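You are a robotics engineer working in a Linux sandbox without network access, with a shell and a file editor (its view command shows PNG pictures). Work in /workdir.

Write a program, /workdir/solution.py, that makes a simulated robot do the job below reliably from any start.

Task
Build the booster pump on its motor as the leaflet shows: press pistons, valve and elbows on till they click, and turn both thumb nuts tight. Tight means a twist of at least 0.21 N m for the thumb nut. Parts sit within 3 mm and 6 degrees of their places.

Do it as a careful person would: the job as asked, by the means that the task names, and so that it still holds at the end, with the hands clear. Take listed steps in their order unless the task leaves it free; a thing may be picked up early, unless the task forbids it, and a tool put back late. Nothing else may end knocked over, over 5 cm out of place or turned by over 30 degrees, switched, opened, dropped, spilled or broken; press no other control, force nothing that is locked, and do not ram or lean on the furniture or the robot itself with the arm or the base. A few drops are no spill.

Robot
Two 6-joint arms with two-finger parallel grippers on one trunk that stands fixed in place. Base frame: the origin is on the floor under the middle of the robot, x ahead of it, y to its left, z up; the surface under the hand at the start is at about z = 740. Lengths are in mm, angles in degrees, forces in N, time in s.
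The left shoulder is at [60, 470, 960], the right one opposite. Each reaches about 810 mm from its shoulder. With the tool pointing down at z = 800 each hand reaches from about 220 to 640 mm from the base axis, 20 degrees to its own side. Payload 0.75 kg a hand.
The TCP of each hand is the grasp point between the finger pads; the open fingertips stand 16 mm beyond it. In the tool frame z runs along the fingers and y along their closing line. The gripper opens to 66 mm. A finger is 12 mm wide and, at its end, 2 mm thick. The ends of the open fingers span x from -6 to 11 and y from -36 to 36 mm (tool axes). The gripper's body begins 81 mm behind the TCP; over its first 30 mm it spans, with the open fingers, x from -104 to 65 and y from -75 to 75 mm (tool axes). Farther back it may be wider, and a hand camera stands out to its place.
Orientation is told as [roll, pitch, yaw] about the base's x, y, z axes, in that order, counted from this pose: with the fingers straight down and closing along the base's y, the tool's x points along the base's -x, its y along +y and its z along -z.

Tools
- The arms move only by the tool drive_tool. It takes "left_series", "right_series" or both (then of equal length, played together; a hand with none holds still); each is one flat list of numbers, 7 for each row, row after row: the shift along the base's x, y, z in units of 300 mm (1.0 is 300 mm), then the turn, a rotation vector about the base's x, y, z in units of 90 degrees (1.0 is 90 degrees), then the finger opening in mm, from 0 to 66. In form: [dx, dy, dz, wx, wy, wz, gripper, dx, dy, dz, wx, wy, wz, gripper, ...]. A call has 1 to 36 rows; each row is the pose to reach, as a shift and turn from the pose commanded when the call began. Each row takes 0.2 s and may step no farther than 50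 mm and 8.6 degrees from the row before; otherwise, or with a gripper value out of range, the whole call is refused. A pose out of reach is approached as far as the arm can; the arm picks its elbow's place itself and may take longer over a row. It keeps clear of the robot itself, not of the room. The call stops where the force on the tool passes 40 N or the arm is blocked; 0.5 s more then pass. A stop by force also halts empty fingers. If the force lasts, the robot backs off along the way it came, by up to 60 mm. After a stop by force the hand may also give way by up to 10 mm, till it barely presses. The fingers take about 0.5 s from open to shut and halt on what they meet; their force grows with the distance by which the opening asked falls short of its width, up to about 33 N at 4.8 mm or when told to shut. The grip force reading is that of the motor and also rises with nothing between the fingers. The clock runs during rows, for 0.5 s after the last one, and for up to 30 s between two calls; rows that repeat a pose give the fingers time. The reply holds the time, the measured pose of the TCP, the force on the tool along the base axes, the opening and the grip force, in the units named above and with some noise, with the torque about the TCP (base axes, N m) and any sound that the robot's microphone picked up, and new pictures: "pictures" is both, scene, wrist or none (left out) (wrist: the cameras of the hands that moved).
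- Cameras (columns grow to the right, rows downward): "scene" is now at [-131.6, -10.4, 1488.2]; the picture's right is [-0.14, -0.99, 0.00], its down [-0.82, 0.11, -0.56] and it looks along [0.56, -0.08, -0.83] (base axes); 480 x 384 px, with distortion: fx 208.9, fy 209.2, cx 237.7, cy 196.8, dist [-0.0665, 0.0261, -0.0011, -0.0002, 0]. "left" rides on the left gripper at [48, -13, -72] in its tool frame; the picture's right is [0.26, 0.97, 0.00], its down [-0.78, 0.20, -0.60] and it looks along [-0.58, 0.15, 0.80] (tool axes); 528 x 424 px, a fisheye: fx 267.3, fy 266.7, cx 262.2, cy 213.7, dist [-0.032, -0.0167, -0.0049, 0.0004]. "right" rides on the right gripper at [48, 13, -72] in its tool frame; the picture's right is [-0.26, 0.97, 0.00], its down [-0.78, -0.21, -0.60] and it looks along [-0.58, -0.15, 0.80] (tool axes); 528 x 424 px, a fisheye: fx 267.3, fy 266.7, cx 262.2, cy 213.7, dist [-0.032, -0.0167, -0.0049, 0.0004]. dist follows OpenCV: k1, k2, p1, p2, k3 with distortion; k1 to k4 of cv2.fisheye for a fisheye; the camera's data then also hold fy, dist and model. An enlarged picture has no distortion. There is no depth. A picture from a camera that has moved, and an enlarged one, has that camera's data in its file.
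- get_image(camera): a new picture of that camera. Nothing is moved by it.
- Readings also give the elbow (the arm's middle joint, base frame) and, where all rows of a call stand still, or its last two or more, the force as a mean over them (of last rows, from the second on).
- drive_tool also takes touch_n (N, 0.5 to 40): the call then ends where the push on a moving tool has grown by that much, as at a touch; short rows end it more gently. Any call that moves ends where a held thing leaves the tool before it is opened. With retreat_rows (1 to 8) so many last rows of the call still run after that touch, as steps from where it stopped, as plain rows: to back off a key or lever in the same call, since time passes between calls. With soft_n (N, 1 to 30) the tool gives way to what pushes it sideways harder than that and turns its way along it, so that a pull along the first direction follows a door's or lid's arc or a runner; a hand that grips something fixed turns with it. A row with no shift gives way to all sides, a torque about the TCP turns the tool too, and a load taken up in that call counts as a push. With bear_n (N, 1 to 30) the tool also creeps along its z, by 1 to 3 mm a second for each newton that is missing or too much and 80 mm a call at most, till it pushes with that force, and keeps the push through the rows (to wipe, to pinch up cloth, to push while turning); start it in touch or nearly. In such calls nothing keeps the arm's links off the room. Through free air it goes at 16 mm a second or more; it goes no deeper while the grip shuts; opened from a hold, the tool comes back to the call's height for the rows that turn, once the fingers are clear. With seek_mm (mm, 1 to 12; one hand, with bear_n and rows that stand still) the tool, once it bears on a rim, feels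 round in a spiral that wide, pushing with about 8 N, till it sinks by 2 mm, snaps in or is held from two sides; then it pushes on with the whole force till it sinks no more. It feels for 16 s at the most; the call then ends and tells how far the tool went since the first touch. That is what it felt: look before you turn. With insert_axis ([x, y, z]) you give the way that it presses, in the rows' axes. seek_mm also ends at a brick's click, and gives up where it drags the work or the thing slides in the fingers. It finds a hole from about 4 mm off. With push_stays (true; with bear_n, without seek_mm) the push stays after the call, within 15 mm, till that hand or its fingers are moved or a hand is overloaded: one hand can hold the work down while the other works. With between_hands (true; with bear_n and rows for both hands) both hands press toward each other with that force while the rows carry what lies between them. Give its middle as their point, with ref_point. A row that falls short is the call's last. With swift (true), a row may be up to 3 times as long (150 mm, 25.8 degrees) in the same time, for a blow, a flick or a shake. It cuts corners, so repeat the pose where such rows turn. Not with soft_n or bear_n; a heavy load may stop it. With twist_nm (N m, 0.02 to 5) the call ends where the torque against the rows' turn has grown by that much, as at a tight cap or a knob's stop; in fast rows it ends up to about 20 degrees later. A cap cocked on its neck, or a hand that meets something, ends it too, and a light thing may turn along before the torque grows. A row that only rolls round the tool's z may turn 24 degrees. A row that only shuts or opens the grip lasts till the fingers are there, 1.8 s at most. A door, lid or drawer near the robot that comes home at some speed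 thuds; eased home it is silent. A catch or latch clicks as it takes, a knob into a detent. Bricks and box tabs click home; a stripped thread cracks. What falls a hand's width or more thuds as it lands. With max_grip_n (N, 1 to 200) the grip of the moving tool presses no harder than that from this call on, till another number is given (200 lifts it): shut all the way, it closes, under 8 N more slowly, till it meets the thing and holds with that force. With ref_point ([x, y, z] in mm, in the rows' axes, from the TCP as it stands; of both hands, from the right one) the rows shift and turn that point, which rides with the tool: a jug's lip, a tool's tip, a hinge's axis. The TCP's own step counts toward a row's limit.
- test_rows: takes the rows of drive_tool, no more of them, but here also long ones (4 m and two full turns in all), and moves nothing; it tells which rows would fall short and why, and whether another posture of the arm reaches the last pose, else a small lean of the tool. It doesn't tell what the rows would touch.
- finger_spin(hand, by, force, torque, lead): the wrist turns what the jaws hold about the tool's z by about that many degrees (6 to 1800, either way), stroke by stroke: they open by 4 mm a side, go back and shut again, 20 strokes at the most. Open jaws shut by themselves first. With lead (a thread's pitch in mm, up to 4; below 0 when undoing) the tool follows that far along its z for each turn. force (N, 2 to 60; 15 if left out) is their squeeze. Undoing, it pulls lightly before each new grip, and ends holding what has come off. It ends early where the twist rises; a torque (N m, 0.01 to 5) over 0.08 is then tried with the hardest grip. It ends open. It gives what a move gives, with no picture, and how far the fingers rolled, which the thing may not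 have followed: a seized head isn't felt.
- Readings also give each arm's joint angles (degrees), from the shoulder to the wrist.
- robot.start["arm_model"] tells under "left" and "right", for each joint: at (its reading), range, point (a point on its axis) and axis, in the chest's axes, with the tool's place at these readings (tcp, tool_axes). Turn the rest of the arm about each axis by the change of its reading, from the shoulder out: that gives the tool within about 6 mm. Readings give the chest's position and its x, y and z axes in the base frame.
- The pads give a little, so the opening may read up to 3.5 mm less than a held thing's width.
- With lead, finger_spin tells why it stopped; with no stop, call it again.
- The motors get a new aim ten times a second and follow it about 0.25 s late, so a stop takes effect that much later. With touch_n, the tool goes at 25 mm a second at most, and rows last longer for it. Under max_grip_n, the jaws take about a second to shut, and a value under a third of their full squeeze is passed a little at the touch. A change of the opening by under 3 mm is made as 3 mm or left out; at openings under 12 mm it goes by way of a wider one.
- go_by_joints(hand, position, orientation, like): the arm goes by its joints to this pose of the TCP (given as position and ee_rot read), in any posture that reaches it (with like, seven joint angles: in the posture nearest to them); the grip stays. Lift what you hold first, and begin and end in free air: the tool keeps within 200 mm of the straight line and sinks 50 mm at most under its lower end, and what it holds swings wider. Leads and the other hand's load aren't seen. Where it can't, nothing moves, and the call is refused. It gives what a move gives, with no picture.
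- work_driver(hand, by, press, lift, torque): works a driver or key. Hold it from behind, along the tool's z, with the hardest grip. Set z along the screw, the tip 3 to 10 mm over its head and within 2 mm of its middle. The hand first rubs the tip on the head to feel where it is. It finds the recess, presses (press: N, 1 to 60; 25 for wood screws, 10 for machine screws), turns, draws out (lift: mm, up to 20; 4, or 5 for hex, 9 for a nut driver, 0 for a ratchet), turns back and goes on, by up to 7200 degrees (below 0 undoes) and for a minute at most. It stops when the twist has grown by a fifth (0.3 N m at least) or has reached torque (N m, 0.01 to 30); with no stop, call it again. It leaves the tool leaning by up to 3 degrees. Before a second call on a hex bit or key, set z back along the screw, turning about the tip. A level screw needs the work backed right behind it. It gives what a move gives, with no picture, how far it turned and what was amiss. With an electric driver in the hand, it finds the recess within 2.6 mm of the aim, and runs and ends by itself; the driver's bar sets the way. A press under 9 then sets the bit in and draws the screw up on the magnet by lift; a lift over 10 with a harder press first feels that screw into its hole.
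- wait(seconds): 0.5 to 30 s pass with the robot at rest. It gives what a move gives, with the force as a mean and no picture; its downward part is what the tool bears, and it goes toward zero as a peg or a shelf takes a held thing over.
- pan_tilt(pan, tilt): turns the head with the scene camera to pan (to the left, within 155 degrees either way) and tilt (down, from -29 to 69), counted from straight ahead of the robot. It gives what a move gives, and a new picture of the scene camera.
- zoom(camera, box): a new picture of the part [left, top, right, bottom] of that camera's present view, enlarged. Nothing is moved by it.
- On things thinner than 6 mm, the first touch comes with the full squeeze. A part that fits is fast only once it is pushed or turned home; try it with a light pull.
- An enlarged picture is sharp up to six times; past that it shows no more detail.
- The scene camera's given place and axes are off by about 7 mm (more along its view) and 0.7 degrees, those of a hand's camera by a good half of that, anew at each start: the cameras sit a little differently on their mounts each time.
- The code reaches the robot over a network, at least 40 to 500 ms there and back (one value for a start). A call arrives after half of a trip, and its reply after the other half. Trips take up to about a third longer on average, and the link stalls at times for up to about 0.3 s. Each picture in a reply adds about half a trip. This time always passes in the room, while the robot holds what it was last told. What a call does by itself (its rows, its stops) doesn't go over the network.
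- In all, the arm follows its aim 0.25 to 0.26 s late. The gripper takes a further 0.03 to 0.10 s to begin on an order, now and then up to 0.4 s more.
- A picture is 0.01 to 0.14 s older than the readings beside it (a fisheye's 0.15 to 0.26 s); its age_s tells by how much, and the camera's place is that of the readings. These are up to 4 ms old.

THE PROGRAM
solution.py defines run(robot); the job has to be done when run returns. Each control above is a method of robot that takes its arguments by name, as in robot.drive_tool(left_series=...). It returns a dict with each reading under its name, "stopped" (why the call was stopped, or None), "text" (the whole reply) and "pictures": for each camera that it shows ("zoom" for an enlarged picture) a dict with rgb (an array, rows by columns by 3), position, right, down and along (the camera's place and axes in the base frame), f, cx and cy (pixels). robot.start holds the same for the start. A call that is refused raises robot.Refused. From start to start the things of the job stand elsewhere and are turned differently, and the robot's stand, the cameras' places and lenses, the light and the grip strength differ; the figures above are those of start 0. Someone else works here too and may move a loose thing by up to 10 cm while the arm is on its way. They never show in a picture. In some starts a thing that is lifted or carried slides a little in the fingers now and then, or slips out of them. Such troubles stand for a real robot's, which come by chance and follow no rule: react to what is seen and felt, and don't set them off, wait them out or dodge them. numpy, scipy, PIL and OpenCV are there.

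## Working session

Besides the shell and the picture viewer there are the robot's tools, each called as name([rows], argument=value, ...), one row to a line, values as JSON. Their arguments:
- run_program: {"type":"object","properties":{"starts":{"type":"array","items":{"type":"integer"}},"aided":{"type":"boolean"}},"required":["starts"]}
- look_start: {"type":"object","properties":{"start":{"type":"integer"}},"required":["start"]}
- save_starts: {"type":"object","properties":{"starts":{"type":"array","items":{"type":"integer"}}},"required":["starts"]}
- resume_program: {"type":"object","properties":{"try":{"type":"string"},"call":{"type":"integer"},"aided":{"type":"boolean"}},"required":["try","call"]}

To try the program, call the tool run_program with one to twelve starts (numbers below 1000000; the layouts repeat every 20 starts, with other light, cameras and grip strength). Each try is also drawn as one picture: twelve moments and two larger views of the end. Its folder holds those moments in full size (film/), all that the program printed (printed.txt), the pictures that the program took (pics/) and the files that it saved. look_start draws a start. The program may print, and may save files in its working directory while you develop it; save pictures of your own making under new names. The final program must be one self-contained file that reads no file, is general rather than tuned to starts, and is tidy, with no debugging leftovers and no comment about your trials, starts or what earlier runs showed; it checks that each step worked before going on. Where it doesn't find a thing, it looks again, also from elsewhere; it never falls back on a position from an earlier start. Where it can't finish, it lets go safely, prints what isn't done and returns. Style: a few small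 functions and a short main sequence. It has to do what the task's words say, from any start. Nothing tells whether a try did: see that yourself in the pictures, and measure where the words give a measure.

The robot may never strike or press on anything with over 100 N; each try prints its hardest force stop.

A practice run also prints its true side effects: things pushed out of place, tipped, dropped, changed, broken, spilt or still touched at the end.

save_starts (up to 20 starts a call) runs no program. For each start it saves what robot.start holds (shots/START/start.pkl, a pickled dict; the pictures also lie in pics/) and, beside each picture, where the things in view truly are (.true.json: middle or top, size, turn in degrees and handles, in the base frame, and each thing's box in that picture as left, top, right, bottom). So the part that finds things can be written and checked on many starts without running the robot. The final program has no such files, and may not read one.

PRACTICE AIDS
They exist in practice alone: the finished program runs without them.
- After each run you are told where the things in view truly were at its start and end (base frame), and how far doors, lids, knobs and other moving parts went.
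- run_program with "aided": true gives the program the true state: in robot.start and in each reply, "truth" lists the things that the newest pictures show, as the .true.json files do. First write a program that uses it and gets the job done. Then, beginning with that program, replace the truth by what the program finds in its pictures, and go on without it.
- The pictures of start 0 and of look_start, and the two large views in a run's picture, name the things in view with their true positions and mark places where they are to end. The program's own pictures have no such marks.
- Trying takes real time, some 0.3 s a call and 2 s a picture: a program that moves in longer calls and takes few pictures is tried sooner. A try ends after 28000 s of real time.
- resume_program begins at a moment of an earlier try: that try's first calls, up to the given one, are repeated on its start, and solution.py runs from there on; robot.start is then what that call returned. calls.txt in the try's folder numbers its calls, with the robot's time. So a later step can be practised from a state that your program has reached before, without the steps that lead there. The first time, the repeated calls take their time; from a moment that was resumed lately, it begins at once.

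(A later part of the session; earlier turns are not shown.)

```bash
cd /workdir; cut -c1-220 runs/009_start0/log.txt | head -200
```

```text
[1] L t4 n18 Fingers to (380.0 470.0 990.0) err (-0.2 -1.1 2.4) rot (-1.0 0.2 -0.4) F (3.5 0.2 0.7) M (-0.01 0.08 0.02) g 66.1 q (-1 -13 114 1 69 -1) 
[2] R t9 n17 Fingers to (380.0 -470.0 990.0) err (-2.0 0.9 2.9) rot (0.6 0.3 0.4) F (3.1 0.8 0.8) M (0.05 0.15 -0.01) g 66.1 q (-0 -13 114 1 69 -1) 
[8]   fit p8 scene motor         ok  sh 0.83 me 0.83 n 644 d (0.2 0.0 -0.2 0.0 -0.0 -0.0) sd (9.1 6.0 12.9 2.0 2.0 2.0) 0.2s
[8]   fit p8 scene head gasket   ok  sh 0.99 me 0.99 n 229 d (1.8 0.7 -2.3 -0.0 -0.2 -0.1) sd (11.7 5.0 14.8 2.0 2.0 2.0) 0.1s
[8]   fit p8 scene drive housing ok  sh 0.97 me 0.97 n 260 d (0.3 0.2 -0.5 -0.0 -0.1 -0.0) sd (9.2 6.9 15.0 2.0 2.0 2.0) 0.1s
[8]   fit p8 scene wobble plate  ok  sh 0.92 me 0.92 n 239 d (9.4 -4.4 -10.7 -0.5 0.7 -0.1) sd (6.1 12.3 14.8 2.0 2.0 2.0) 0.1s
[8]   fit p8 scene valve plate   ok  sh 0.95 me 0.95 n 303 d (-2.8 -1.8 3.6 0.3 -0.4 0.3) sd (11.6 6.9 15.1 2.0 2.0 2.0) 0.1s
[8]   fit p8 scene piston        ok  sh 0.89 me 0.89 n 72 d (2.2 -1.6 -3.6 -0.8 -0.5 0.0) sd (8.8 6.1 15.0 2.0 2.0 2.0) 0.0s
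[8]   fit p8 scene piston        ok  sh 0.87 me 0.87 n 71 d (1.8 -1.4 -2.9 -0.4 -0.3 -0.0) sd (8.8 7.1 15.0 2.0 2.0 2.0) 0.0s
[8]   fit p8 scene thumb nut     ok  sh 0.89 me 0.89 n 148 d (9.2 -6.6 -14.1 0.6 0.6 -0.0) sd (9.9 7.1 15.0 2.0 2.0 2.0) 0.0s
[8]   fit p8 scene piston        ok  sh 0.85 me 0.85 n 72 d (-0.1 -0.0 0.3 -1.0 -0.8 0.0) sd (8.7 4.1 15.0 2.0 2.0 2.0) 0.0s
[8]   fit p8 scene outlet valve  ok  sh 0.85 me 0.85 n 96 d (-3.8 1.5 6.0 -0.3 -0.4 0.0) sd (9.6 4.1 15.0 2.0 2.0 2.0) 0.0s
[8]   fit p8 scene piston        ok  sh 0.83 me 0.83 n 71 d (0.6 -0.4 -0.9 -0.7 -0.5 -0.0) sd (8.7 5.1 15.0 2.0 2.0 2.0) 0.0s
[8]   fit p8 scene thumb nut     ok  sh 0.93 me 0.93 n 148 d (8.6 -5.9 -13.7 -0.5 1.0 -0.0) sd (9.9 6.1 15.0 2.0 2.0 2.0) 0.1s
[8]   fit p8 scene diaphragm     ok  sh 0.79 me 0.79 n 291 d (-4.4 -2.6 7.8 -0.9 1.0 0.5) sd (9.3 4.9 14.7 2.0 2.0 2.0) 0.1s
[8]   fit p8 scene cam bearing   ok  sh 0.78 me 0.78 n 226 d (4.5 -2.2 -7.1 0.4 0.5 0.0) sd (9.8 5.2 14.9 2.0 2.0 2.0) 0.1s
[8]   fit p8 scene pump head     ok  sh 0.85 me 0.85 n 371 d (-0.3 -0.0 0.3 -0.3 0.1 0.0) sd (11.8 4.6 15.0 2.0 2.0 2.0) 0.1s
[8]   fit p8 scene elbow         ok  sh 0.80 me 0.80 n 198 d (4.5 -2.7 -5.4 0.8 -1.2 -0.8) sd (6.1 10.8 15.1 2.0 2.0 2.0) 0.1s
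[8]   fit p8 scene elbow         ok  sh 0.68 me 0.67 n 213 d (5.0 -3.4 -5.7 0.8 -1.6 -0.9) sd (7.3 11.3 15.1 2.0 2.0 2.0) 0.1s
[9]   fit p9 left  Fingers       ok  sh 0.95 me 0.94 n 174 d (4.1 1.9 -0.4 -0.3 -0.1 -0.0) sd (3.2 3.2 3.1 0.5 0.5 0.5) 0.1s
[10] L t45 n20 Fingers to (341.2 83.0 989.7) err (-4.1 -2.5 -5.4) rot (-0.3 1.2 0.4) F (-2.5 3.3 -0.5) M (0.05 0.02 0.04) g 66.1 q (54 11 90 1 60 2) 
[11]   fit p11 left  motor         ok  sh 0.87 me 0.87 n 634 d (-8.6 -5.2 1.8 2.1 -0.6 0.7) sd (18.4 20.1 14.8 3.0 2.9 2.7) 0.2s
[12] L t49 n11 Fingers to (394.5 69.4 1009.7) err (-0.4 -0.1 -2.2) rot (0.5 0.7 0.7) F (-4.3 4.6 -3.1) M (-0.08 -0.08 0.01) g 66.1 q (49 34 47 6 96 -38) 
[13]   fit p13 left  motor         ok  sh 0.86 me 0.85 n 596 d (-0.0 0.1 -1.1 0.1 0.2 0.0) sd (1.7 1.7 1.6 0.4 0.3 0.4) 0.2s
[14] L t55 n22 Fingers to (299.4 40.5 980.9) err (-0.1 -1.1 0.8) rot (-0.4 -1.4 -1.7) F (1.4 -6.1 1.5) M (0.08 0.01 0.02) g 66.1 q (69 15 86 -20 63 57) 
[15]   fit p15 left  motor         ok  sh 0.88 me 0.88 n 602 d (1.1 -0.4 0.2 0.0 0.1 -0.1) sd (1.3 1.6 1.2 0.3 0.3 0.3) 0.2s
[16] L t59 n13 Fingers to (279.4 158.7 957.9) err (-0.2 0.7 6.1) rot (-0.8 0.5 -0.3) F (1.8 -2.8 -0.1) M (0.07 0.08 -0.01) g 66.1 q (55 -17 136 -1 16 5) 
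[17]   fit p17 left  motor         ok  sh 0.77 me 0.77 n 597 d (-0.1 -0.8 -0.0 0.1 0.1 -0.1) sd (1.2 1.2 1.4 0.3 0.2 0.2) 0.2s
[17] offsets (0.04 -0.04 0.30 -2.09 0.09 -0.17) label -12.749017 motor (404.2 14.9 851.5 -0.0 -0.1 149.2)
[18] L t62 n7 Fingers to (288.2 146.9 1025.2) err (5.1 3.3 -5.2) rot (0.9 -0.6 1.9) F (-1.7 2.0 -1.0) M (-0.08 -0.01 0.03) g 66.1 q (56 -16 119 -4 39 8) 
[19]   fit p19 right Fingers       ok  sh 0.90 me 0.88 n 172 d (-2.8 -5.6 2.7 0.2 0.3 -0.1) sd (3.2 3.2 3.1 0.5 0.5 0.5) 0.1s
[20] R t68 n21 Fingers to (340.1 -66.0 992.2) err (-2.1 2.4 -8.8) rot (0.1 1.0 -0.3) F (-1.8 -3.0 0.7) M (-0.13 0.03 0.02) g 66.1 q (55 13 86 0 61 1) 
[21]   fit p21 right motor         ok  sh 0.83 me 0.81 n 649 d (2.6 -16.1 -8.0 2.5 5.1 3.2) sd (19.2 16.9 15.2 2.9 3.1 2.7) 0.2s
[22] R t72 n14 Fingers to (342.2 -1.7 1014.1) err (0.3 -0.1 0.0) rot (0.2 -0.6 -0.5) F (-2.7 -6.4 -1.5) M (0.10 0.00 0.06) g 66.1 q (61 43 30 -9 105 39) 
[23]   fit p23 right motor         ok  sh 0.77 me 0.76 n 566 d (-1.0 0.9 -0.8 0.4 -0.4 0.5) sd (2.0 1.9 1.6 0.3 0.4 0.4) 0.2s
[24] R t78 n22 Fingers to (398.5 -100.0 982.6) err (1.7 1.7 0.8) rot (-0.4 1.4 1.0) F (3.8 2.8 0.4) M (-0.09 0.07 0.00) g 66.1 q (41 19 81 17 69 -58) 
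[25]   fit p25 right motor         ok  sh 0.74 me 0.73 n 625 d (-0.3 0.6 -0.2 0.1 0.1 0.1) sd (1.8 1.4 1.3 0.3 0.3 0.3) 0.2s
[26] R t83 n15 Fingers to (282.4 -141.3 956.3) err (-4.1 1.6 8.5) rot (1.4 -1.0 1.4) F (2.1 2.4 0.7) M (-0.03 0.05 -0.05) g 66.1 q (58 -15 135 -8 15 2) 
[27]   fit p27 right motor         ok  sh 0.73 me 0.71 n 652 d (2.2 0.3 -0.2 -0.0 0.3 -0.3) sd (1.3 1.2 1.3 0.2 0.2 0.2) 0.2s
[27] offsets (-0.95 -0.21 -0.09 4.14 -1.92 2.01) label -32.04732 motor (404.2 15.5 851.5 -0.1 -0.1 149.1)
[28] R t86 n8 Fingers to (290.7 -129.4 1024.7) err (5.7 -3.1 -3.8) rot (-0.6 -0.4 -1.5) F (-2.6 -2.5 -1.8) M (0.10 -0.08 0.00) g 66.1 q (57 -13 117 -8 40 4) 
[28] ==== checkpoint 0 real 84s
[28]       motor (404.2 15.5 851.5 0.0 -0.1 -30.9)
[28] ==== step 0 cam bearing
[28] plan left cam bearing inf 
[28] plan right cam bearing 4.8 lean 35
[28] -- pick
[30] R t96 n30 Fingers to (350.9 -250.5 805.5) err (4.2 -0.8 2.5) rot (-1.5 -3.2 0.8) F (-1.6 -2.5 0.8) M (0.12 0.01 0.03) g 33.8 q (53 32 100 -34 77 145) 
[31]   fit p31 right cam bearing   ok  sh 0.98 me 0.97 n 224 d (0.4 0.6 0.5 -0.2 -0.2 -0.0) sd (1.8 1.4 1.1 0.3 0.3 2.0) 0.1s
[32] R t98 n4 Fingers to (351.1 -250.3 770.2) err (-0.7 0.2 -0.3) rot (-0.3 0.1 0.2) F (-2.1 -2.2 1.7) M (-0.17 0.03 -0.02) g 33.8 q (53 37 100 -31 73 145) 
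[33]   fit p33 right cam bearing   ok  sh 0.98 me 0.97 n 224 d (-0.1 0.2 0.2 -0.2 -0.1 0.0) sd (0.5 0.8 0.8 0.3 0.2 2.0) 0.1s
[33]   fit p33 right Fingers       ok  sh 0.82 me 0.81 n 114 d (0.1 0.1 -0.0 0.1 0.0 0.0) sd (0.2 0.3 0.3 0.2 0.2 0.2) 0.0s
[34] R t100 n2 Fingers to (351.0 -250.2 763.2) err (0.4 0.3 0.0) rot (0.4 0.1 -0.4) F (-1.4 -1.5 2.6) M (-0.11 0.02 0.02) g 33.8 q (52 38 100 -31 72 145) 
[35] R t101 n2 Fingers to (351.0 -250.2 752.9) err (-0.6 0.6 0.6) rot (0.0 -0.2 -0.2) F (-2.6 -1.6 1.3) M (-0.11 0.02 -0.07) g 33.8 q (53 39 100 -32 71 146) 
[36] R t102 n1 Fingers to (351.0 -250.2 749.9) err (0.5 1.5 0.4) rot (0.2 -0.4 0.0) F (-0.3 -0.9 1.1) M (-0.11 0.03 -0.02) g 33.8 q (53 39 100 -32 70 146) 
[37] R t104 n1 Fingers to (351.0 -250.2 749.9) err (0.5 0.2 -0.2) rot (-0.0 -0.0 0.1) F (-0.4 -1.4 0.3) M (0.13 -0.03 0.04) g 33.8 q (52 40 99 -32 71 146) 
[38] R t105 n1 Fingers to (351.0 -250.2 749.9) err (-0.5 -1.0 0.5) rot (-0.3 0.2 -0.2) F (0.7 0.5 -1.1) M (0.12 -0.02 0.06) g 33.8 q (52 40 99 -32 71 146) 
[39] R t106 n1 Fingers to (351.0 -250.2 749.9) err (-1.4 -1.3 -0.9) rot (-0.2 0.2 -0.1) F (2.1 2.6 -2.3) M (-0.09 0.07 -0.06) g 33.8 q (52 40 100 -32 71 146) 
[40] R t107 n1 Fingers to (351.0 -250.2 749.9) err (1.1 3.0 1.0) rot (0.4 -0.1 0.1) F (-0.3 -0.6 -1.6) M (0.08 -0.05 0.05) g 33.8 q (53 40 99 -32 71 146) 
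[41] R t108 n1 Fingers to (351.0 -250.2 749.9) err (-0.0 -1.0 -0.5) rot (0.0 0.1 -0.1) F (0.5 0.5 0.9) M (-0.07 0.05 -0.05) g 33.8 q (52 40 100 -32 70 146) 
[42] R t109 n1 Fingers to (351.0 -250.2 749.9) err (0.2 -1.4 0.8) rot (-0.3 0.1 -0.2) F (-1.7 -3.1 1.5) M (0.12 -0.02 0.03) g 33.8 q (52 40 99 -32 71 146) 
[43] R t110 n1 Fingers to (351.0 -250.2 749.9) err (-0.2 0.1 0.3) rot (-0.2 0.0 -0.0) F (0.7 0.4 0.4) M (-0.06 0.06 -0.07) g 33.8 q (53 40 99 -32 71 146) 
[44] R t112 n4 tips (351.0 -250.0 750.0) F (1.1 2.0 4.7) M (-0.05 0.07 -0.07) g 22.4 q (53 40 100 -32 71 146) {'max_grip_n': 200}
[45] R t114 n5 cam bearing to (350.4 -247.0 789.1) err (-1.8 -1.0 -2.5) rot (-0.0 0.3 0.2) F (2.9 2.7 -3.4) M (0.08 -0.04 0.05) g 22.4 q (53 34 100 -31 75 143) 
[45] -- place
[46] R t115 n3 cam bearing to (348.6 -248.0 802.0) err (-0.7 1.4 -0.2) rot (-0.0 0.4 -0.2) F (-0.3 0.5 -1.9) M (0.12 -0.02 0.05) g 22.4 q (53 32 100 -30 78 142) 
[48] R t124 n33 cam bearing to (404.4 15.7 944.9) err (3.4 1.1 2.4) rot (1.4 0.4 0.4) F (-0.1 0.5 0.7) M (-0.12 0.02 0.04) g 22.4 q (54 26 78 4 42 -13) 
[49] R t126 n6 cam bearing to (404.4 15.7 884.1) err (2.0 -1.1 0.6) rot (-0.1 0.1 -0.0) F (-0.3 -1.1 1.3) M (-0.02 0.04 0.02) g 22.4 q (54 30 83 3 33 -13) 
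[50] R t128 n2 cam bearing to (404.4 15.7 874.1) err (-1.2 1.2 1.0) rot (-0.0 -0.0 0.1) F (0.6 -0.9 1.9) M (-0.07 0.11 0.01) g 22.4 q (55 31 84 2 32 -13) 
[51] R t129 n1 cam bearing to (404.4 15.7 874.1) err (-1.0 0.2 -0.9) rot (0.0 -0.1 -0.3) F (0.3 -0.1 1.0) M (-0.08 0.10 -0.01) g 22.4 q (55 31 85 2 31 -12) 
[51] -- measure
[53]   fit p52 right cam bearing   ok  sh 0.95 me 0.95 n 200 d (0.1 0.1 0.2 -0.3 -0.3 0.0) sd (1.4 1.5 1.5 2.5 2.5 3.2) 0.1s
[53]   fit p52 right motor         ok  sh 0.87 me 0.87 n 108 d (0.6 0.1 -0.1 -0.1 0.1 -0.0) sd (0.9 0.8 0.8 0.2 0.2 0.2) 0.1s
[53]   fit p53 left  cam bearing   ok  sh 0.94 me 0.93 n 111 d (0.5 0.6 -0.8 0.3 0.1 0.0) sd (0.9 1.3 1.1 0.5 0.5 3.2) 0.1s
[53]   fit p53 left  motor         ok  sh 0.90 me 0.88 n 458 d (0.4 -0.2 -0.1 0.1 -0.2 0.2) sd (0.6 0.7 0.5 0.2 0.1 0.2) 0.1s
[54] R t132 n2 cam bearing to (404.5 15.6 867.1) err (0.3 -0.6 1.4) rot (0.3 0.2 -0.3) F (0.5 0.2 0.5) M (-0.11 0.03 0.00) g 22.4 q (54 32 85 3 31 -13) 
[55] R t133 n1 cam bearing to (404.5 15.6 867.1) err (-1.5 -1.7 -2.9) rot (-0.7 0.1 0.2) F (-2.1 -3.9 0.1) M (0.11 -0.01 -0.03) g 22.4 q (55 32 85 2 31 -13) 
[56] R t134 n1 cam bearing to (404.5 15.6 867.1) err (-0.3 1.1 0.2) rot (0.0 0.1 -0.2) F (-0.7 -0.7 -1.3) M (-0.15 0.07 0.02) g 22.4 q (55 32 84 2 31 -12) 
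[57] R t135 n1 cam bearing to (404.5 15.6 867.1) err (0.9 0.9 0.7) rot (0.2 0.0 -0.3) F (2.2 4.4 -1.1) M (-0.08 0.03 0.03) g 22.4 q (55 32 85 2 31 -12) 
[58] R t136 n1 cam bearing to (404.5 15.6 867.1) err (0.9 0.8 0.7) rot (0.2 0.0 -0.3) F (2.0 3.4 -0.9) M (-0.06 -0.01 -0.03) g 22.4 q (55 32 85 2 31 -12) 
[59] R t137 n1 cam bearing to (404.5 15.6 867.1) err (-0.0 0.1 -0.3) rot (-0.0 -0.1 0.4) F (2.2 3.6 -1.6) M (-0.02 -0.05 0.01) g 22.4 q (55 32 85 3 31 -13) 
[59] -- measure
[61]   fit p60 right cam bearing   ok  sh 0.93 me 0.93 n 200 d (-0.0 -0.0 0.1 -0.2 -0.1 0.0) sd (0.1 0.3 0.2 0.4 0.4 3.2) 0.1s
[61]   fit p60 right motor         ok  sh 0.94 me 0.93 n 62 d (0.3 0.2 -0.3 -0.1 0.0 -0.0) sd (0.5 0.5 0.5 0.2 0.2 0.2) 0.1s
[61]   fit p61 left  cam bearing   ok  sh 0.94 me 0.94 n 112 d (0.2 0.0 0.0 0.1 0.1 0.1) sd (0.5 0.5 0.5 0.3 0.3 3.2) 0.1s
[61]   fit p61 left  motor         ok  sh 0.89 me 0.89 n 440 d (-0.1 0.1 0.1 0.0 -0.1 0.1) sd (0.5 0.3 0.4 0.1 0.1 0.1) 0.1s
[62] R t140 n1 cam bearing to (404.4 15.5 864.6) err (-1.6 -1.3 -1.3) rot (0.0 -0.1 0.2) F (-0.7 0.3 1.7) M (-0.03 0.00 0.01) g 22.4 q (55 32 86 3 30 -13) 
[63] R t141 n1 cam bearing to (404.4 15.5 864.6) err (-0.1 -1.6 -0.8) rot (-0.1 0.1 -0.3) F (-2.9 -2.6 -0.5) M (0.09 -0.09 -0.02) g 22.4 q (55 32 85 2 30 -12) 
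[64] R t142 n1 cam bearing to (404.4 15.5 864.6) err (-1.7 0.0 0.2) rot (-0.2 0.2 0.1) F (-2.2 -2.8 -0.1) M (0.05 -0.06 0.00) g 22.4 q (55 32 85 3 31 -13) 
[65] R t143 n1 cam bearing to (404.4 15.5 864.6) err (-0.3 0.1 -0.6) rot (-0.1 0.3 0.2) F (-2.1 -3.0 0.1) M (-0.07 0.05 -0.02) g 22.4 q (54 32 85 3 31 -13) 
[66] R t144 n1 cam bearing to (404.4 15.5 862.6) err (1.5 1.2 2.4) rot (0.4 -0.2 0.1) F (1.1 1.0 1.2) M (-0.07 0.10 -0.01) g 22.4 q (54 32 85 3 30 -13) 
[67] R t145 n1 cam bearing to (404.4 15.5 860.6) err (1.0 0.6 2.2) rot (0.3 -0.3 0.0) F (-2.0 -2.4 2.7) M (0.07 0.02 -0.05) g 22.4 q (55 32 85 3 30 -13) 
[68] R t146 n1 cam bearing to (404.4 15.5 858.6) err (1.0 0.6 4.1) rot (0.3 -0.3 0.0) F (-2.1 -1.9 4.8) M (-0.08 0.08 -0.03) g 22.4 q (55 32 85 3 30 -13) 
[69] R t148 n2 cam bearing to (404.4 15.5 856.6) err (1.2 0.9 5.8) rot (0.3 -0.4 -0.0) F (-1.9 -3.0 6.2) M (-0.11 0.12 -0.02) g 22.4 q (55 32 85 3 30 -13) 
[69] -- release
[70] R t149 n2 tips (406.2 18.7 864.2) F (-1.0 0.5 1.0) M (-0.03 0.01 -0.02) g 28.5 q (55 33 85 3 30 -13) {'max_grip_n': 200}
[71] R t151 n4 Fingers to (406.2 18.7 894.2) err (-0.2 1.5 -2.5) rot (-0.1 0.2 0.2) F (0.1 1.7 -2.3) M (0.07 -0.07 -0.03) g 28.5 q (55 31 83 2 34 -13) 
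[72]   fit p72 right motor         ok  sh 0.94 me 0.94 n 54 d (0.2 0.3 -0.4 -0.0 0.0 -0.0) sd (0.6 0.6 0.6 0.2 0.2 0.2) 0.1s
[72]   fit p72 right cam bearing   ok  sh 0.92 me 0.92 n 224 d (-0.5 -0.5 1.0 -0.5 -0.1 0.0) sd (0.6 0.7 1.1 1.0 1.0 1.0) 0.1s
[72] ==== checkpoint 1 real 147s
[72]       motor (404.4 15.6 851.4 0.1 -0.1 -30.9)
[72]       cam bearing (-0.1 -0.1 0.4 0.1 -0.6 170.0)
[72] ==== step 1 wobble plate
[72] plan left wobble plate inf 
[72] plan right wobble plate 3.7 lean 20
[72] -- pick
[73] R t154 n5 Fingers to (406.0 20.1 944.9) err (0.5 -1.3 -0.9) rot (-0.3 -0.2 -0.3) F (0.7 0.5 -2.5) M (0.06 -0.06 -0.06) g 51.7 q (55 27 78 0 42 -10) 
[74] R t159 n18 Fingers to (491.1 -278.8 807.5) err (4.3 2.1 8.9) rot (0.6 -0.6 0.2) F (2.9 0.9 -1.4) M (-0.06 0.09 0.01) g 51.7 q (23 24 107 3 32 -18) 
[75]   fit p75 right wobble plate  ok  sh 0.84 me 0.84 n 232 d (0.9 -0.3 0.1 0.0 0.0 0.1) sd (1.1 1.3 0.9 0.2 0.2 0.7) 0.1s
[76] R t161 n5 Fingers to (491.7 -279.0 773.3) err (-2.3 1.1 -3.2) rot (0.3 0.1 0.3) F (0.5 -0.1 1.2) M (0.00 0.09 0.00) g 51.7 q (24 29 108 5 25 -20) 
[77]   fit p77 right wobble plate  ok  sh 0.79 me 0.78 n 233 d (0.5 -0.2 0.7 0.0 0.0 0.0) sd (0.5 0.6 0.7 0.2 0.2 0.3) 0.1s
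[77]   fit p77 right Fingers       ok  sh 0.94 me 0.93 n 126 d (0.3 0.1 -0.3 -0.0 0.0 -0.0) sd (0.2 0.1 0.3 0.2 0.2 0.1) 0.0s
[78] R t163 n1 Fingers to (491.9 -279.1 766.4) err (-0.6 -1.5 -0.5) rot (-0.3 0.2 -0.2) F (-2.2 -0.4 1.4) M (0.01 0.11 0.01) g 51.7 q (23 30 108 3 25 -18) 
[79] R t164 n1 Fingers to (491.9 -279.1 766.4) err (0.2 -0.5 -0.9) rot (0.1 -0.0 -0.2) F (-2.8 -2.3 1.8) M (-0.02 0.04 0.02) g 51.7 q (23 30 108 4 25 -19) 
[80] R t165 n2 Fingers to (491.9 -279.1 752.7) err (-1.4 -0.2 -0.7) rot (-0.3 0.4 0.1) F (-1.1 -1.0 1.4) M (-0.04 0.11 0.04) g 51.7 q (23 32 108 5 24 -19) 
[81] R t166 n1 Fingers to (491.9 -279.1 749.7) err (0.5 -0.3 0.4) rot (-0.2 -0.1 0.2) F (-0.5 1.3 1.2) M (-0.08 0.10 0.04) g 51.7 q (23 32 108 5 23 -20) 
[82] R t167 n1 Fingers to (491.9 -279.1 749.7) err (0.6 -0.3 0.2) rot (-0.0 -0.2 -0.0) F (0.4 0.4 2.0) M (-0.01 0.06 0.00) g 51.7 q (23 32 108 5 23 -20) 
[83] R t168 n1 Fingers to (491.9 -279.1 749.7) err (0.4 0.8 -0.1) rot (0.3 0.1 -0.1) F (0.0 0.6 0.4) M (0.02 -0.09 0.01) g 51.7 q (23 32 108 6 23 -20) 
[84] R t170 n1 Fingers to (491.9 -279.1 749.7) err (-0.7 -0.1 -0.1) rot (-0.1 0.3 0.1) F (2.1 1.0 -1.2) M (-0.05 0.09 -0.03) g 51.7 q (23 32 108 5 23 -20) 
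[85] R t171 n1 Fingers to (491.9 -279.1 749.7) err (0.5 1.0 1.3) rot (0.2 -0.1 0.1) F (2.0 1.4 -2.4) M (-0.08 0.10 0.02) g 51.7 q (23 32 108 5 23 -20) 
[86] R t172 n1 Fingers to (491.9 -279.1 749.7) err (-0.1 -0.1 -0.3) rot (-0.1 -0.3 0.1) F (-0.1 0.3 1.5) M (0.01 0.01 -0.06) g 51.7 q (23 32 108 5 22 -20) 
[87] R t174 n4 tips (491.8 -280.2 748.4) F (-2.1 -0.6 5.1) M (0.10 0.04 -0.01) g 39.9 q (23 32 108 5 22 -20) {'max_grip_n': 200}
[88] R t176 n5 wobble plate to (491.0 -279.6 789.0) err (-0.1 -1.1 0.3) rot (0.1 0.1 -0.1) F (-0.6 -0.4 -2.9) M (0.09 -0.10 -0.03) g 39.9 q (23 26 108 3 29 -18) 
[88] -- place
[89] R t177 n2 wobble plate to (490.9 -280.7 802.0) err (0.2 -1.3 0.3) rot (-0.0 0.1 -0.2) F (-0.4 0.6 -2.1) M (0.02 -0.09 -0.02) g 39.9 q (23 24 108 2 31 -17) 
[90] R t182 n18 wobble plate to (404.5 15.5 944.9) err (5.1 0.5 -2.9) rot (0.0 -2.8 -1.9) F (-1.0 -3.0 -0.3) M (0.01 0.02 0.03) g 39.9 q (62 47 38 -25 87 62) 
[91] R t184 n6 wobble plate to (404.5 15.5 885.3) err (1.5 -1.0 -1.0) rot (-0.0 -0.1 -0.4) F (0.8 1.5 1.0) M (-0.14 0.05 -0.03) g 39.9 q (62 47 49 -23 78 63) 
[92] R t186 n2 wobble plate to (404.5 15.5 875.3) err (-0.8 2.2 3.8) rot (0.5 -0.0 -0.0) F (0.8 0.9 1.3) M (-0.13 0.03 -0.01) g 39.9 q (62 47 49 -23 76 64) 
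[93] R t187 n1 wobble plate to (404.5 15.5 875.3) err (-0.1 0.3 -0.5) rot (0.1 0.0 -0.0) F (-0.3 -0.9 1.0) M (0.04 0.02 0.01) g 39.9 q (62 47 50 -23 76 64) 
[93] -- measure
[95]   fit p94 right wobble plate  ok  sh 0.72 me 0.72 n 218 d (0.1 -1.1 -0.0 0.1 0.1 -0.2) sd (1.4 1.4 1.4 2.5 2.5 2.5) 0.1s
[95]   fit p94 right motor         ok  sh 0.86 me 0.85 n 245 d (-0.7 -0.1 0.1 0.1 0.1 0.1) sd (0.8 0.8 0.7 0.2 0.2 0.2) 0.2s
[95]   fit p95 left  wobble plate  ok  sh 0.68 me 0.68 n 63 d (-0.2 -0.2 0.1 -0.0 0.0 -0.0) sd (0.7 0.8 0.8 0.3 0.3 0.3) 0.1s
[95]   fit p95 left  motor         ok  sh 0.84 me 0.83 n 360 d (0.1 0.3 -0.2 0.0 -0.0 0.1) sd (0.5 0.3 0.4 0.1 0.1 0.1) 0.1s
[96] R t190 n2 wobble plate to (404.4 15.4 868.4) err (0.3 -1.1 -3.7) rot (-0.4 0.1 0.1) F (1.4 1.1 -0.8) M (-0.05 0.06 -0.06) g 39.9 q (62 48 51 -23 75 64) 
[97] R t191 n1 wobble plate to (404.4 15.4 868.4) err (-0.2 0.6 -1.7) rot (0.0 0.2 0.1) F (1.0 2.1 -1.5) M (-0.06 -0.01 0.02) g 39.9 q (62 48 51 -23 75 64) 
[98] R t192 n1 wobble plate to (404.4 15.4 868.4) err (-1.0 -0.4 1.0) rot (-0.1 0.3 0.0) F (0.9 1.7 -2.1) M (0.07 -0.05 0.01) g 39.9 q (62 48 51 -23 75 64) 
[99] R t193 n1 wobble plate to (404.4 15.4 868.4) err (0.7 0.3 0.7) rot (0.1 -0.2 -0.2) F (-1.1 -4.0 0.6) M (0.00 0.05 -0.05) g 39.9 q (62 48 51 -23 75 64) 
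[100] R t194 n1 wobble plate to (404.4 15.4 868.4) err (-0.6 0.0 -1.3) rot (-0.3 0.3 0.2) F (-1.2 -3.2 0.5) M (-0.05 0.01 -0.04) g 39.9 q (62 48 50 -23 75 63) 
[101] R t195 n1 wobble plate to (404.4 15.4 868.4) err (-0.8 0.5 -1.3) rot (-0.1 0.2 0.3) F (3.4 7.1 -0.2) M (-0.06 0.02 -0.03) g 39.9 q (62 48 51 -23 75 64) 
[102] R t197 n1 wobble plate to (404.4 15.4 868.4) err (0.1 -0.4 -0.5) rot (-0.0 0.1 0.1) F (0.2 2.8 -1.6) M (0.06 -0.05 0.06) g 39.9 q (62 48 51 -23 75 64) 
[102] -- measure
[104]   fit p103 right wobble plate  ok  sh 0.69 me 0.69 n 214 d (0.1 0.0 -0.1 -0.0 -0.0 -0.0) sd (0.2 0.3 0.3 0.3 0.3 0.3) 0.1s
[104]   fit p103 right motor         ok  sh 0.85 me 0.85 n 218 d (0.2 -0.3 -0.1 0.0 0.1 0.1) sd (0.5 0.5 0.5 0.1 0.1 0.1) 0.1s
[104]   fit p104 left  wobble plate  ok  sh 0.73 me 0.72 n 56 d (0.3 -0.3 0.5 -0.1 0.0 -0.0) sd (0.4 0.5 0.5 0.2 0.2 0.2) 0.1s
[104]   fit p104 left  motor         ok  sh 0.86 me 0.83 n 345 d (-0.3 0.4 -0.3 0.0 0.0 0.1) sd (0.4 0.2 0.4 0.1 0.1 0.1) 0.1s
[105] R t199 n1 wobble plate to (404.3 15.3 865.8) err (-0.1 -0.4 0.5) rot (0.1 0.0 -0.2) F (0.1 0.1 0.4) M (-0.06 0.00 -0.03) g 39.9 q (62 48 51 -23 74 64) 
[106] R t200 n1 wobble plate to (404.3 15.3 865.8) err (-0.1 -0.6 0.2) rot (0.0 0.0 -0.3) F (-2.4 -3.2 -0.7) M (0.11 -0.07 0.05) g 39.9 q (62 48 51 -23 74 64) 
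[107] R t202 n1 wobble plate to (404.3 15.3 865.8) err (-0.1 -0.6 0.2) rot (0.0 0.1 -0.2) F (-2.2 -6.2 -0.6) M (0.07 -0.06 0.09) g 39.9 q (62 48 51 -23 74 64) 
[108] R t203 n1 wobble plate to (404.3 15.3 865.8) err (-0.0 -0.3 0.0) rot (-0.1 -0.2 -0.0) F (-2.2 -4.6 -0.4) M (-0.04 0.07 -0.01) g 39.9 q (62 48 51 -23 74 64) 
[109] R t204 n1 wobble plate to (404.3 15.3 863.8) err (0.1 0.0 0.2) rot (0.2 0.0 -0.0) F (0.0 1.1 1.9) M (-0.10 0.00 -0.04) g 39.9 q (62 48 52 -23 74 64) 
[110] R t205 n1 wobble plate to (404.3 15.3 861.8) err (-0.4 -1.0 -0.5) rot (-0.1 0.1 -0.1) F (0.6 1.0 0.5) M (-0.09 0.05 -0.03) g 39.9 q (62 48 52 -23 74 64) 
[111] R t206 n1 wobble plate to (404.3 15.3 859.8) err (-0.3 -1.1 0.3) rot (-0.2 0.2 0.1) F (-3.5 -5.4 2.6) M (0.05 0.06 -0.05) g 39.9 q (62 48 52 -23 74 64) 
[112] R t207 n1 wobble plate to (404.3 15.3 857.8) err (0.1 -0.6 2.2) rot (-0.0 -0.0 0.2) F (-1.7 -0.8 5.5) M (-0.18 0.14 -0.07) g 39.9 q (62 48 52 -23 73 64) 
[113] R t208 n2 wobble plate to (404.3 15.3 852.8) err (0.7 0.2 6.6) rot (0.1 -0.3 0.2) F (-3.1 -4.2 9.5) M (-0.13 0.08 -0.06) g 39.9 q (62 48 52 -23 73 64) 
[113] -- release
[114] R t210 n2 tips (405.3 15.1 857.0) F (0.3 1.2 1.6) M (-0.08 0.07 -0.02) g 46.0 q (62 48 53 -24 72 65) {'max_grip_n': 200}
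[115] R t211 n4 Fingers to (405.3 15.1 887.0) err (-0.5 0.2 -2.8) rot (-0.0 0.1 -0.1) F (0.9 1.2 -1.4) M (0.08 -0.08 0.05) g 46.0 q (62 47 49 -23 77 63) 
[116]   fit p116 right motor         ok  sh 0.75 me 0.75 n 227 d (-0.1 0.1 -0.2 0.0 0.0 -0.0) sd (0.6 0.6 0.6 0.2 0.2 0.2) 0.1s
[116]   fit p116 right wobble plate  BAD sh 0.17 me 0.16 n 209 d (0.5 0.4 -0.1 0.5 -0.2 -0.3) sd (0.6 0.6 1.0 1.0 1.0 1.0) 0.1s
[116] ==== checkpoint 2 real 210s
[116]       motor (404.3 15.3 851.3 0.0 -0.2 -30.9)
[116]       wobble plate (0.0 0.0 0.0 0.0 -0.0 90.0)
[116]       cam bearing (-0.1 -0.1 0.4 0.1 -0.6 170.0)
[116] ==== step 2 drive housing
[116] plan left drive housing 2.8 lean 5
[116] plan right drive housing inf 
[117] R t214 n6 Fingers to (404.9 15.2 944.9) err (-0.3 -1.5 -5.0) rot (-0.4 0.1 0.0) F (-1.9 -4.4 -2.7) M (0.08 -0.05 0.06) g 46.0 q (62 47 39 -23 87 60) 
[118] R t219 n18 Fingers to (290.8 -129.6 1024.3) err (4.9 4.7 20.5) rot (1.4 -0.1 0.5) F (2.1 3.0 1.4) M (-0.05 0.10 -0.04) g 46.0 q (57 -13 113 -4 43 -1) 
[118] -- pick
[119] L t223 n15 Fingers to (312.7 340.6 810.2) err (6.5 5.3 5.8) rot (2.2 -2.4 -1.9) F (0.2 0.2 2.1) M (0.02 0.09 0.01) g 66.1 q (29 3 136 -7 36 37) 
[120]   fit p120 left  drive housing ok  sh 0.96 me 0.95 n 243 d (-0.8 -0.8 -0.9 -0.1 -0.1 -0.2) sd (1.3 1.1 0.9 0.3 0.2 0.3) 0.1s
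[121] L t225 n5 Fingers to (312.2 340.1 775.9) err (-2.0 0.8 -0.8) rot (0.1 0.0 -0.6) F (0.2 -1.1 1.9) M (0.03 0.03 -0.03) g 66.1 q (29 10 138 -3 27 35) 
[122]   fit p122 left  drive housing ok  sh 0.96 me 0.96 n 245 d (-0.0 -0.2 -0.4 -0.1 -0.0 -0.1) sd (0.6 0.6 0.7 0.2 0.2 0.2) 0.1s
[122]   fit p122 left  Fingers       ok  sh 0.98 me 0.98 n 172 d (-0.0 0.0 -0.0 -0.0 -0.0 -0.0) sd (0.2 0.2 0.3 0.2 0.2 0.2) 0.0s
[123] L t227 n2 Fingers to (312.1 340.1 768.9) err (-1.9 1.0 -1.1) rot (-0.0 0.1 0.3) F (-1.6 1.1 1.6) M (0.03 0.09 0.04) g 66.1 q (29 11 138 -3 26 36) 
[124] L t228 n1 Fingers to (312.1 340.1 768.9) err (-0.7 0.3 -0.9) rot (0.1 0.1 0.2) F (-2.3 1.0 1.3) M (-0.05 -0.07 0.01) g 66.1 q (29 12 138 -3 26 36) 
[125] L t230 n3 Fingers to (312.1 340.1 753.3) err (-0.0 -0.1 0.2) rot (-0.0 -0.1 -0.4) F (1.4 0.2 3.1) M (0.05 0.10 0.02) g 66.1 q (29 15 138 -4 23 36) 
[126] L t231 n1 Fingers to (312.1 340.1 750.3) err (0.4 -0.0 -0.2) rot (0.1 -0.0 -0.1) F (-1.7 1.4 2.2) M (0.03 0.07 -0.01) g 66.1 q (29 15 138 -4 22 36) 
[127] L t233 n4 tips (313.7 340.1 750.1) F (-1.2 0.7 3.3) M (0.00 0.16 0.05) g 55.1 q (29 15 138 -5 22 37) {'max_grip_n': 200}
[128] L t235 n5 drive housing to (312.1 340.1 788.9) err (-0.7 1.1 0.6) rot (0.3 0.1 0.2) F (-0.1 0.6 -4.0) M (-0.02 -0.09 -0.03) g 55.1 q (29 6 137 -3 32 35) 
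[128] -- place
[129] L t236 n2 drive housing to (311.4 341.2 802.0) err (1.1 -0.1 0.0) rot (0.1 -0.1 0.2) F (-0.9 -0.5 -4.2) M (-0.03 -0.06 -0.02) g 55.1 q (29 4 136 -3 35 35) 
[131] L t243 n23 drive housing to (404.0 15.2 946.8) err (1.5 -1.6 -14.8) rot (0.7 0.9 0.1) F (-4.4 7.5 -3.1) M (-0.06 -0.07 -0.05) g 55.1 q (53 49 32 0 94 23) 
[132] L t244 n1 drive housing to (404.0 15.2 936.8) err (0.4 -0.0 -7.1) rot (0.5 -0.1 -0.3) F (4.5 -7.1 0.4) M (0.05 0.05 0.00) g 55.1 q (54 47 37 -0 91 22) 
[133] L t245 n2 drive housing to (404.0 15.2 936.8) err (-1.4 0.5 -1.2) rot (0.2 0.3 -0.1) F (0.6 -0.5 -2.9) M (-0.03 -0.06 0.02) g 55.1 q (54 47 37 0 92 23) 
[133] -- measure
[135]   fit p134 left  drive housing ok  sh 0.86 me 0.86 n 244 d (0.2 -0.1 -0.0 0.0 -0.6 -0.3) sd (1.4 1.4 1.4 2.5 2.5 2.5) 0.1s
[135]   fit p134 left  motor         ok  sh 0.85 me 0.84 n 192 d (0.1 -0.0 0.6 -0.1 0.1 -0.1) sd (0.9 0.8 0.9 0.2 0.2 0.2) 0.2s
[135]   fit p135 right drive housing ok  sh 0.91 me 0.91 n 151 d (-0.1 0.2 0.8 0.3 -0.0 0.1) sd (1.0 0.8 1.1 0.4 0.3 0.3) 0.1s
[135]   fit p135 right motor         ok  sh 0.76 me 0.75 n 424 d (-0.4 -0.3 -0.3 0.0 0.1 -0.1) sd (0.4 0.6 0.5 0.1 0.1 0.1) 0.1s
[136] L t248 n2 drive housing to (403.9 15.2 929.8) err (1.1 -0.6 8.6) rot (-0.9 -0.5 0.1) F (-4.7 6.7 -2.5) M (0.00 -0.04 0.00) g 55.1 q (53 46 36 1 91 23) 
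[137] L t250 n2 drive housing to (403.9 15.2 929.8) err (-0.5 -0.6 2.2) rot (-0.5 0.1 0.1) F (0.7 -0.6 0.7) M (0.02 0.03 -0.02) g 55.1 q (53 47 37 1 91 23) 
[138] L t251 n1 drive housing to (403.9 15.2 929.8) err (-0.6 0.5 0.1) rot (-0.1 0.1 0.1) F (-3.2 3.7 -1.6) M (0.00 0.03 -0.02) g 55.1 q (53 47 37 1 91 23) 
[139] L t252 n1 drive housing to (403.9 15.2 929.8) err (-0.4 -0.3 -0.5) rot (0.0 0.0 0.0) F (-5.2 7.2 -2.9) M (-0.06 -0.02 -0.03) g 55.1 q (53 47 37 1 91 23) 
[139] -- measure
[141]   fit p140 left  drive housing ok  sh 0.86 me 0.86 n 244 d (0.1 -0.0 -0.1 0.0 0.0 -0.0) sd (0.2 0.1 0.3 0.2 0.2 0.2) 0.1s
[141]   fit p140 left  motor         ok  sh 0.85 me 0.84 n 190 d (0.0 0.0 0.2 -0.0 0.0 -0.0) sd (0.4 0.4 0.4 0.1 0.1 0.1) 0.1s
[141]   fit p141 right drive housing ok  sh 0.92 me 0.92 n 173 d (-0.1 0.2 -0.2 -0.0 0.0 0.1) sd (0.4 0.5 0.5 0.2 0.2 0.2) 0.1s
[141]   fit p141 right motor         ok  sh 0.76 me 0.75 n 401 d (-0.3 -0.1 -0.1 -0.0 -0.0 0.0) sd (0.2 0.4 0.4 0.1 0.1 0.1) 0.1s
```

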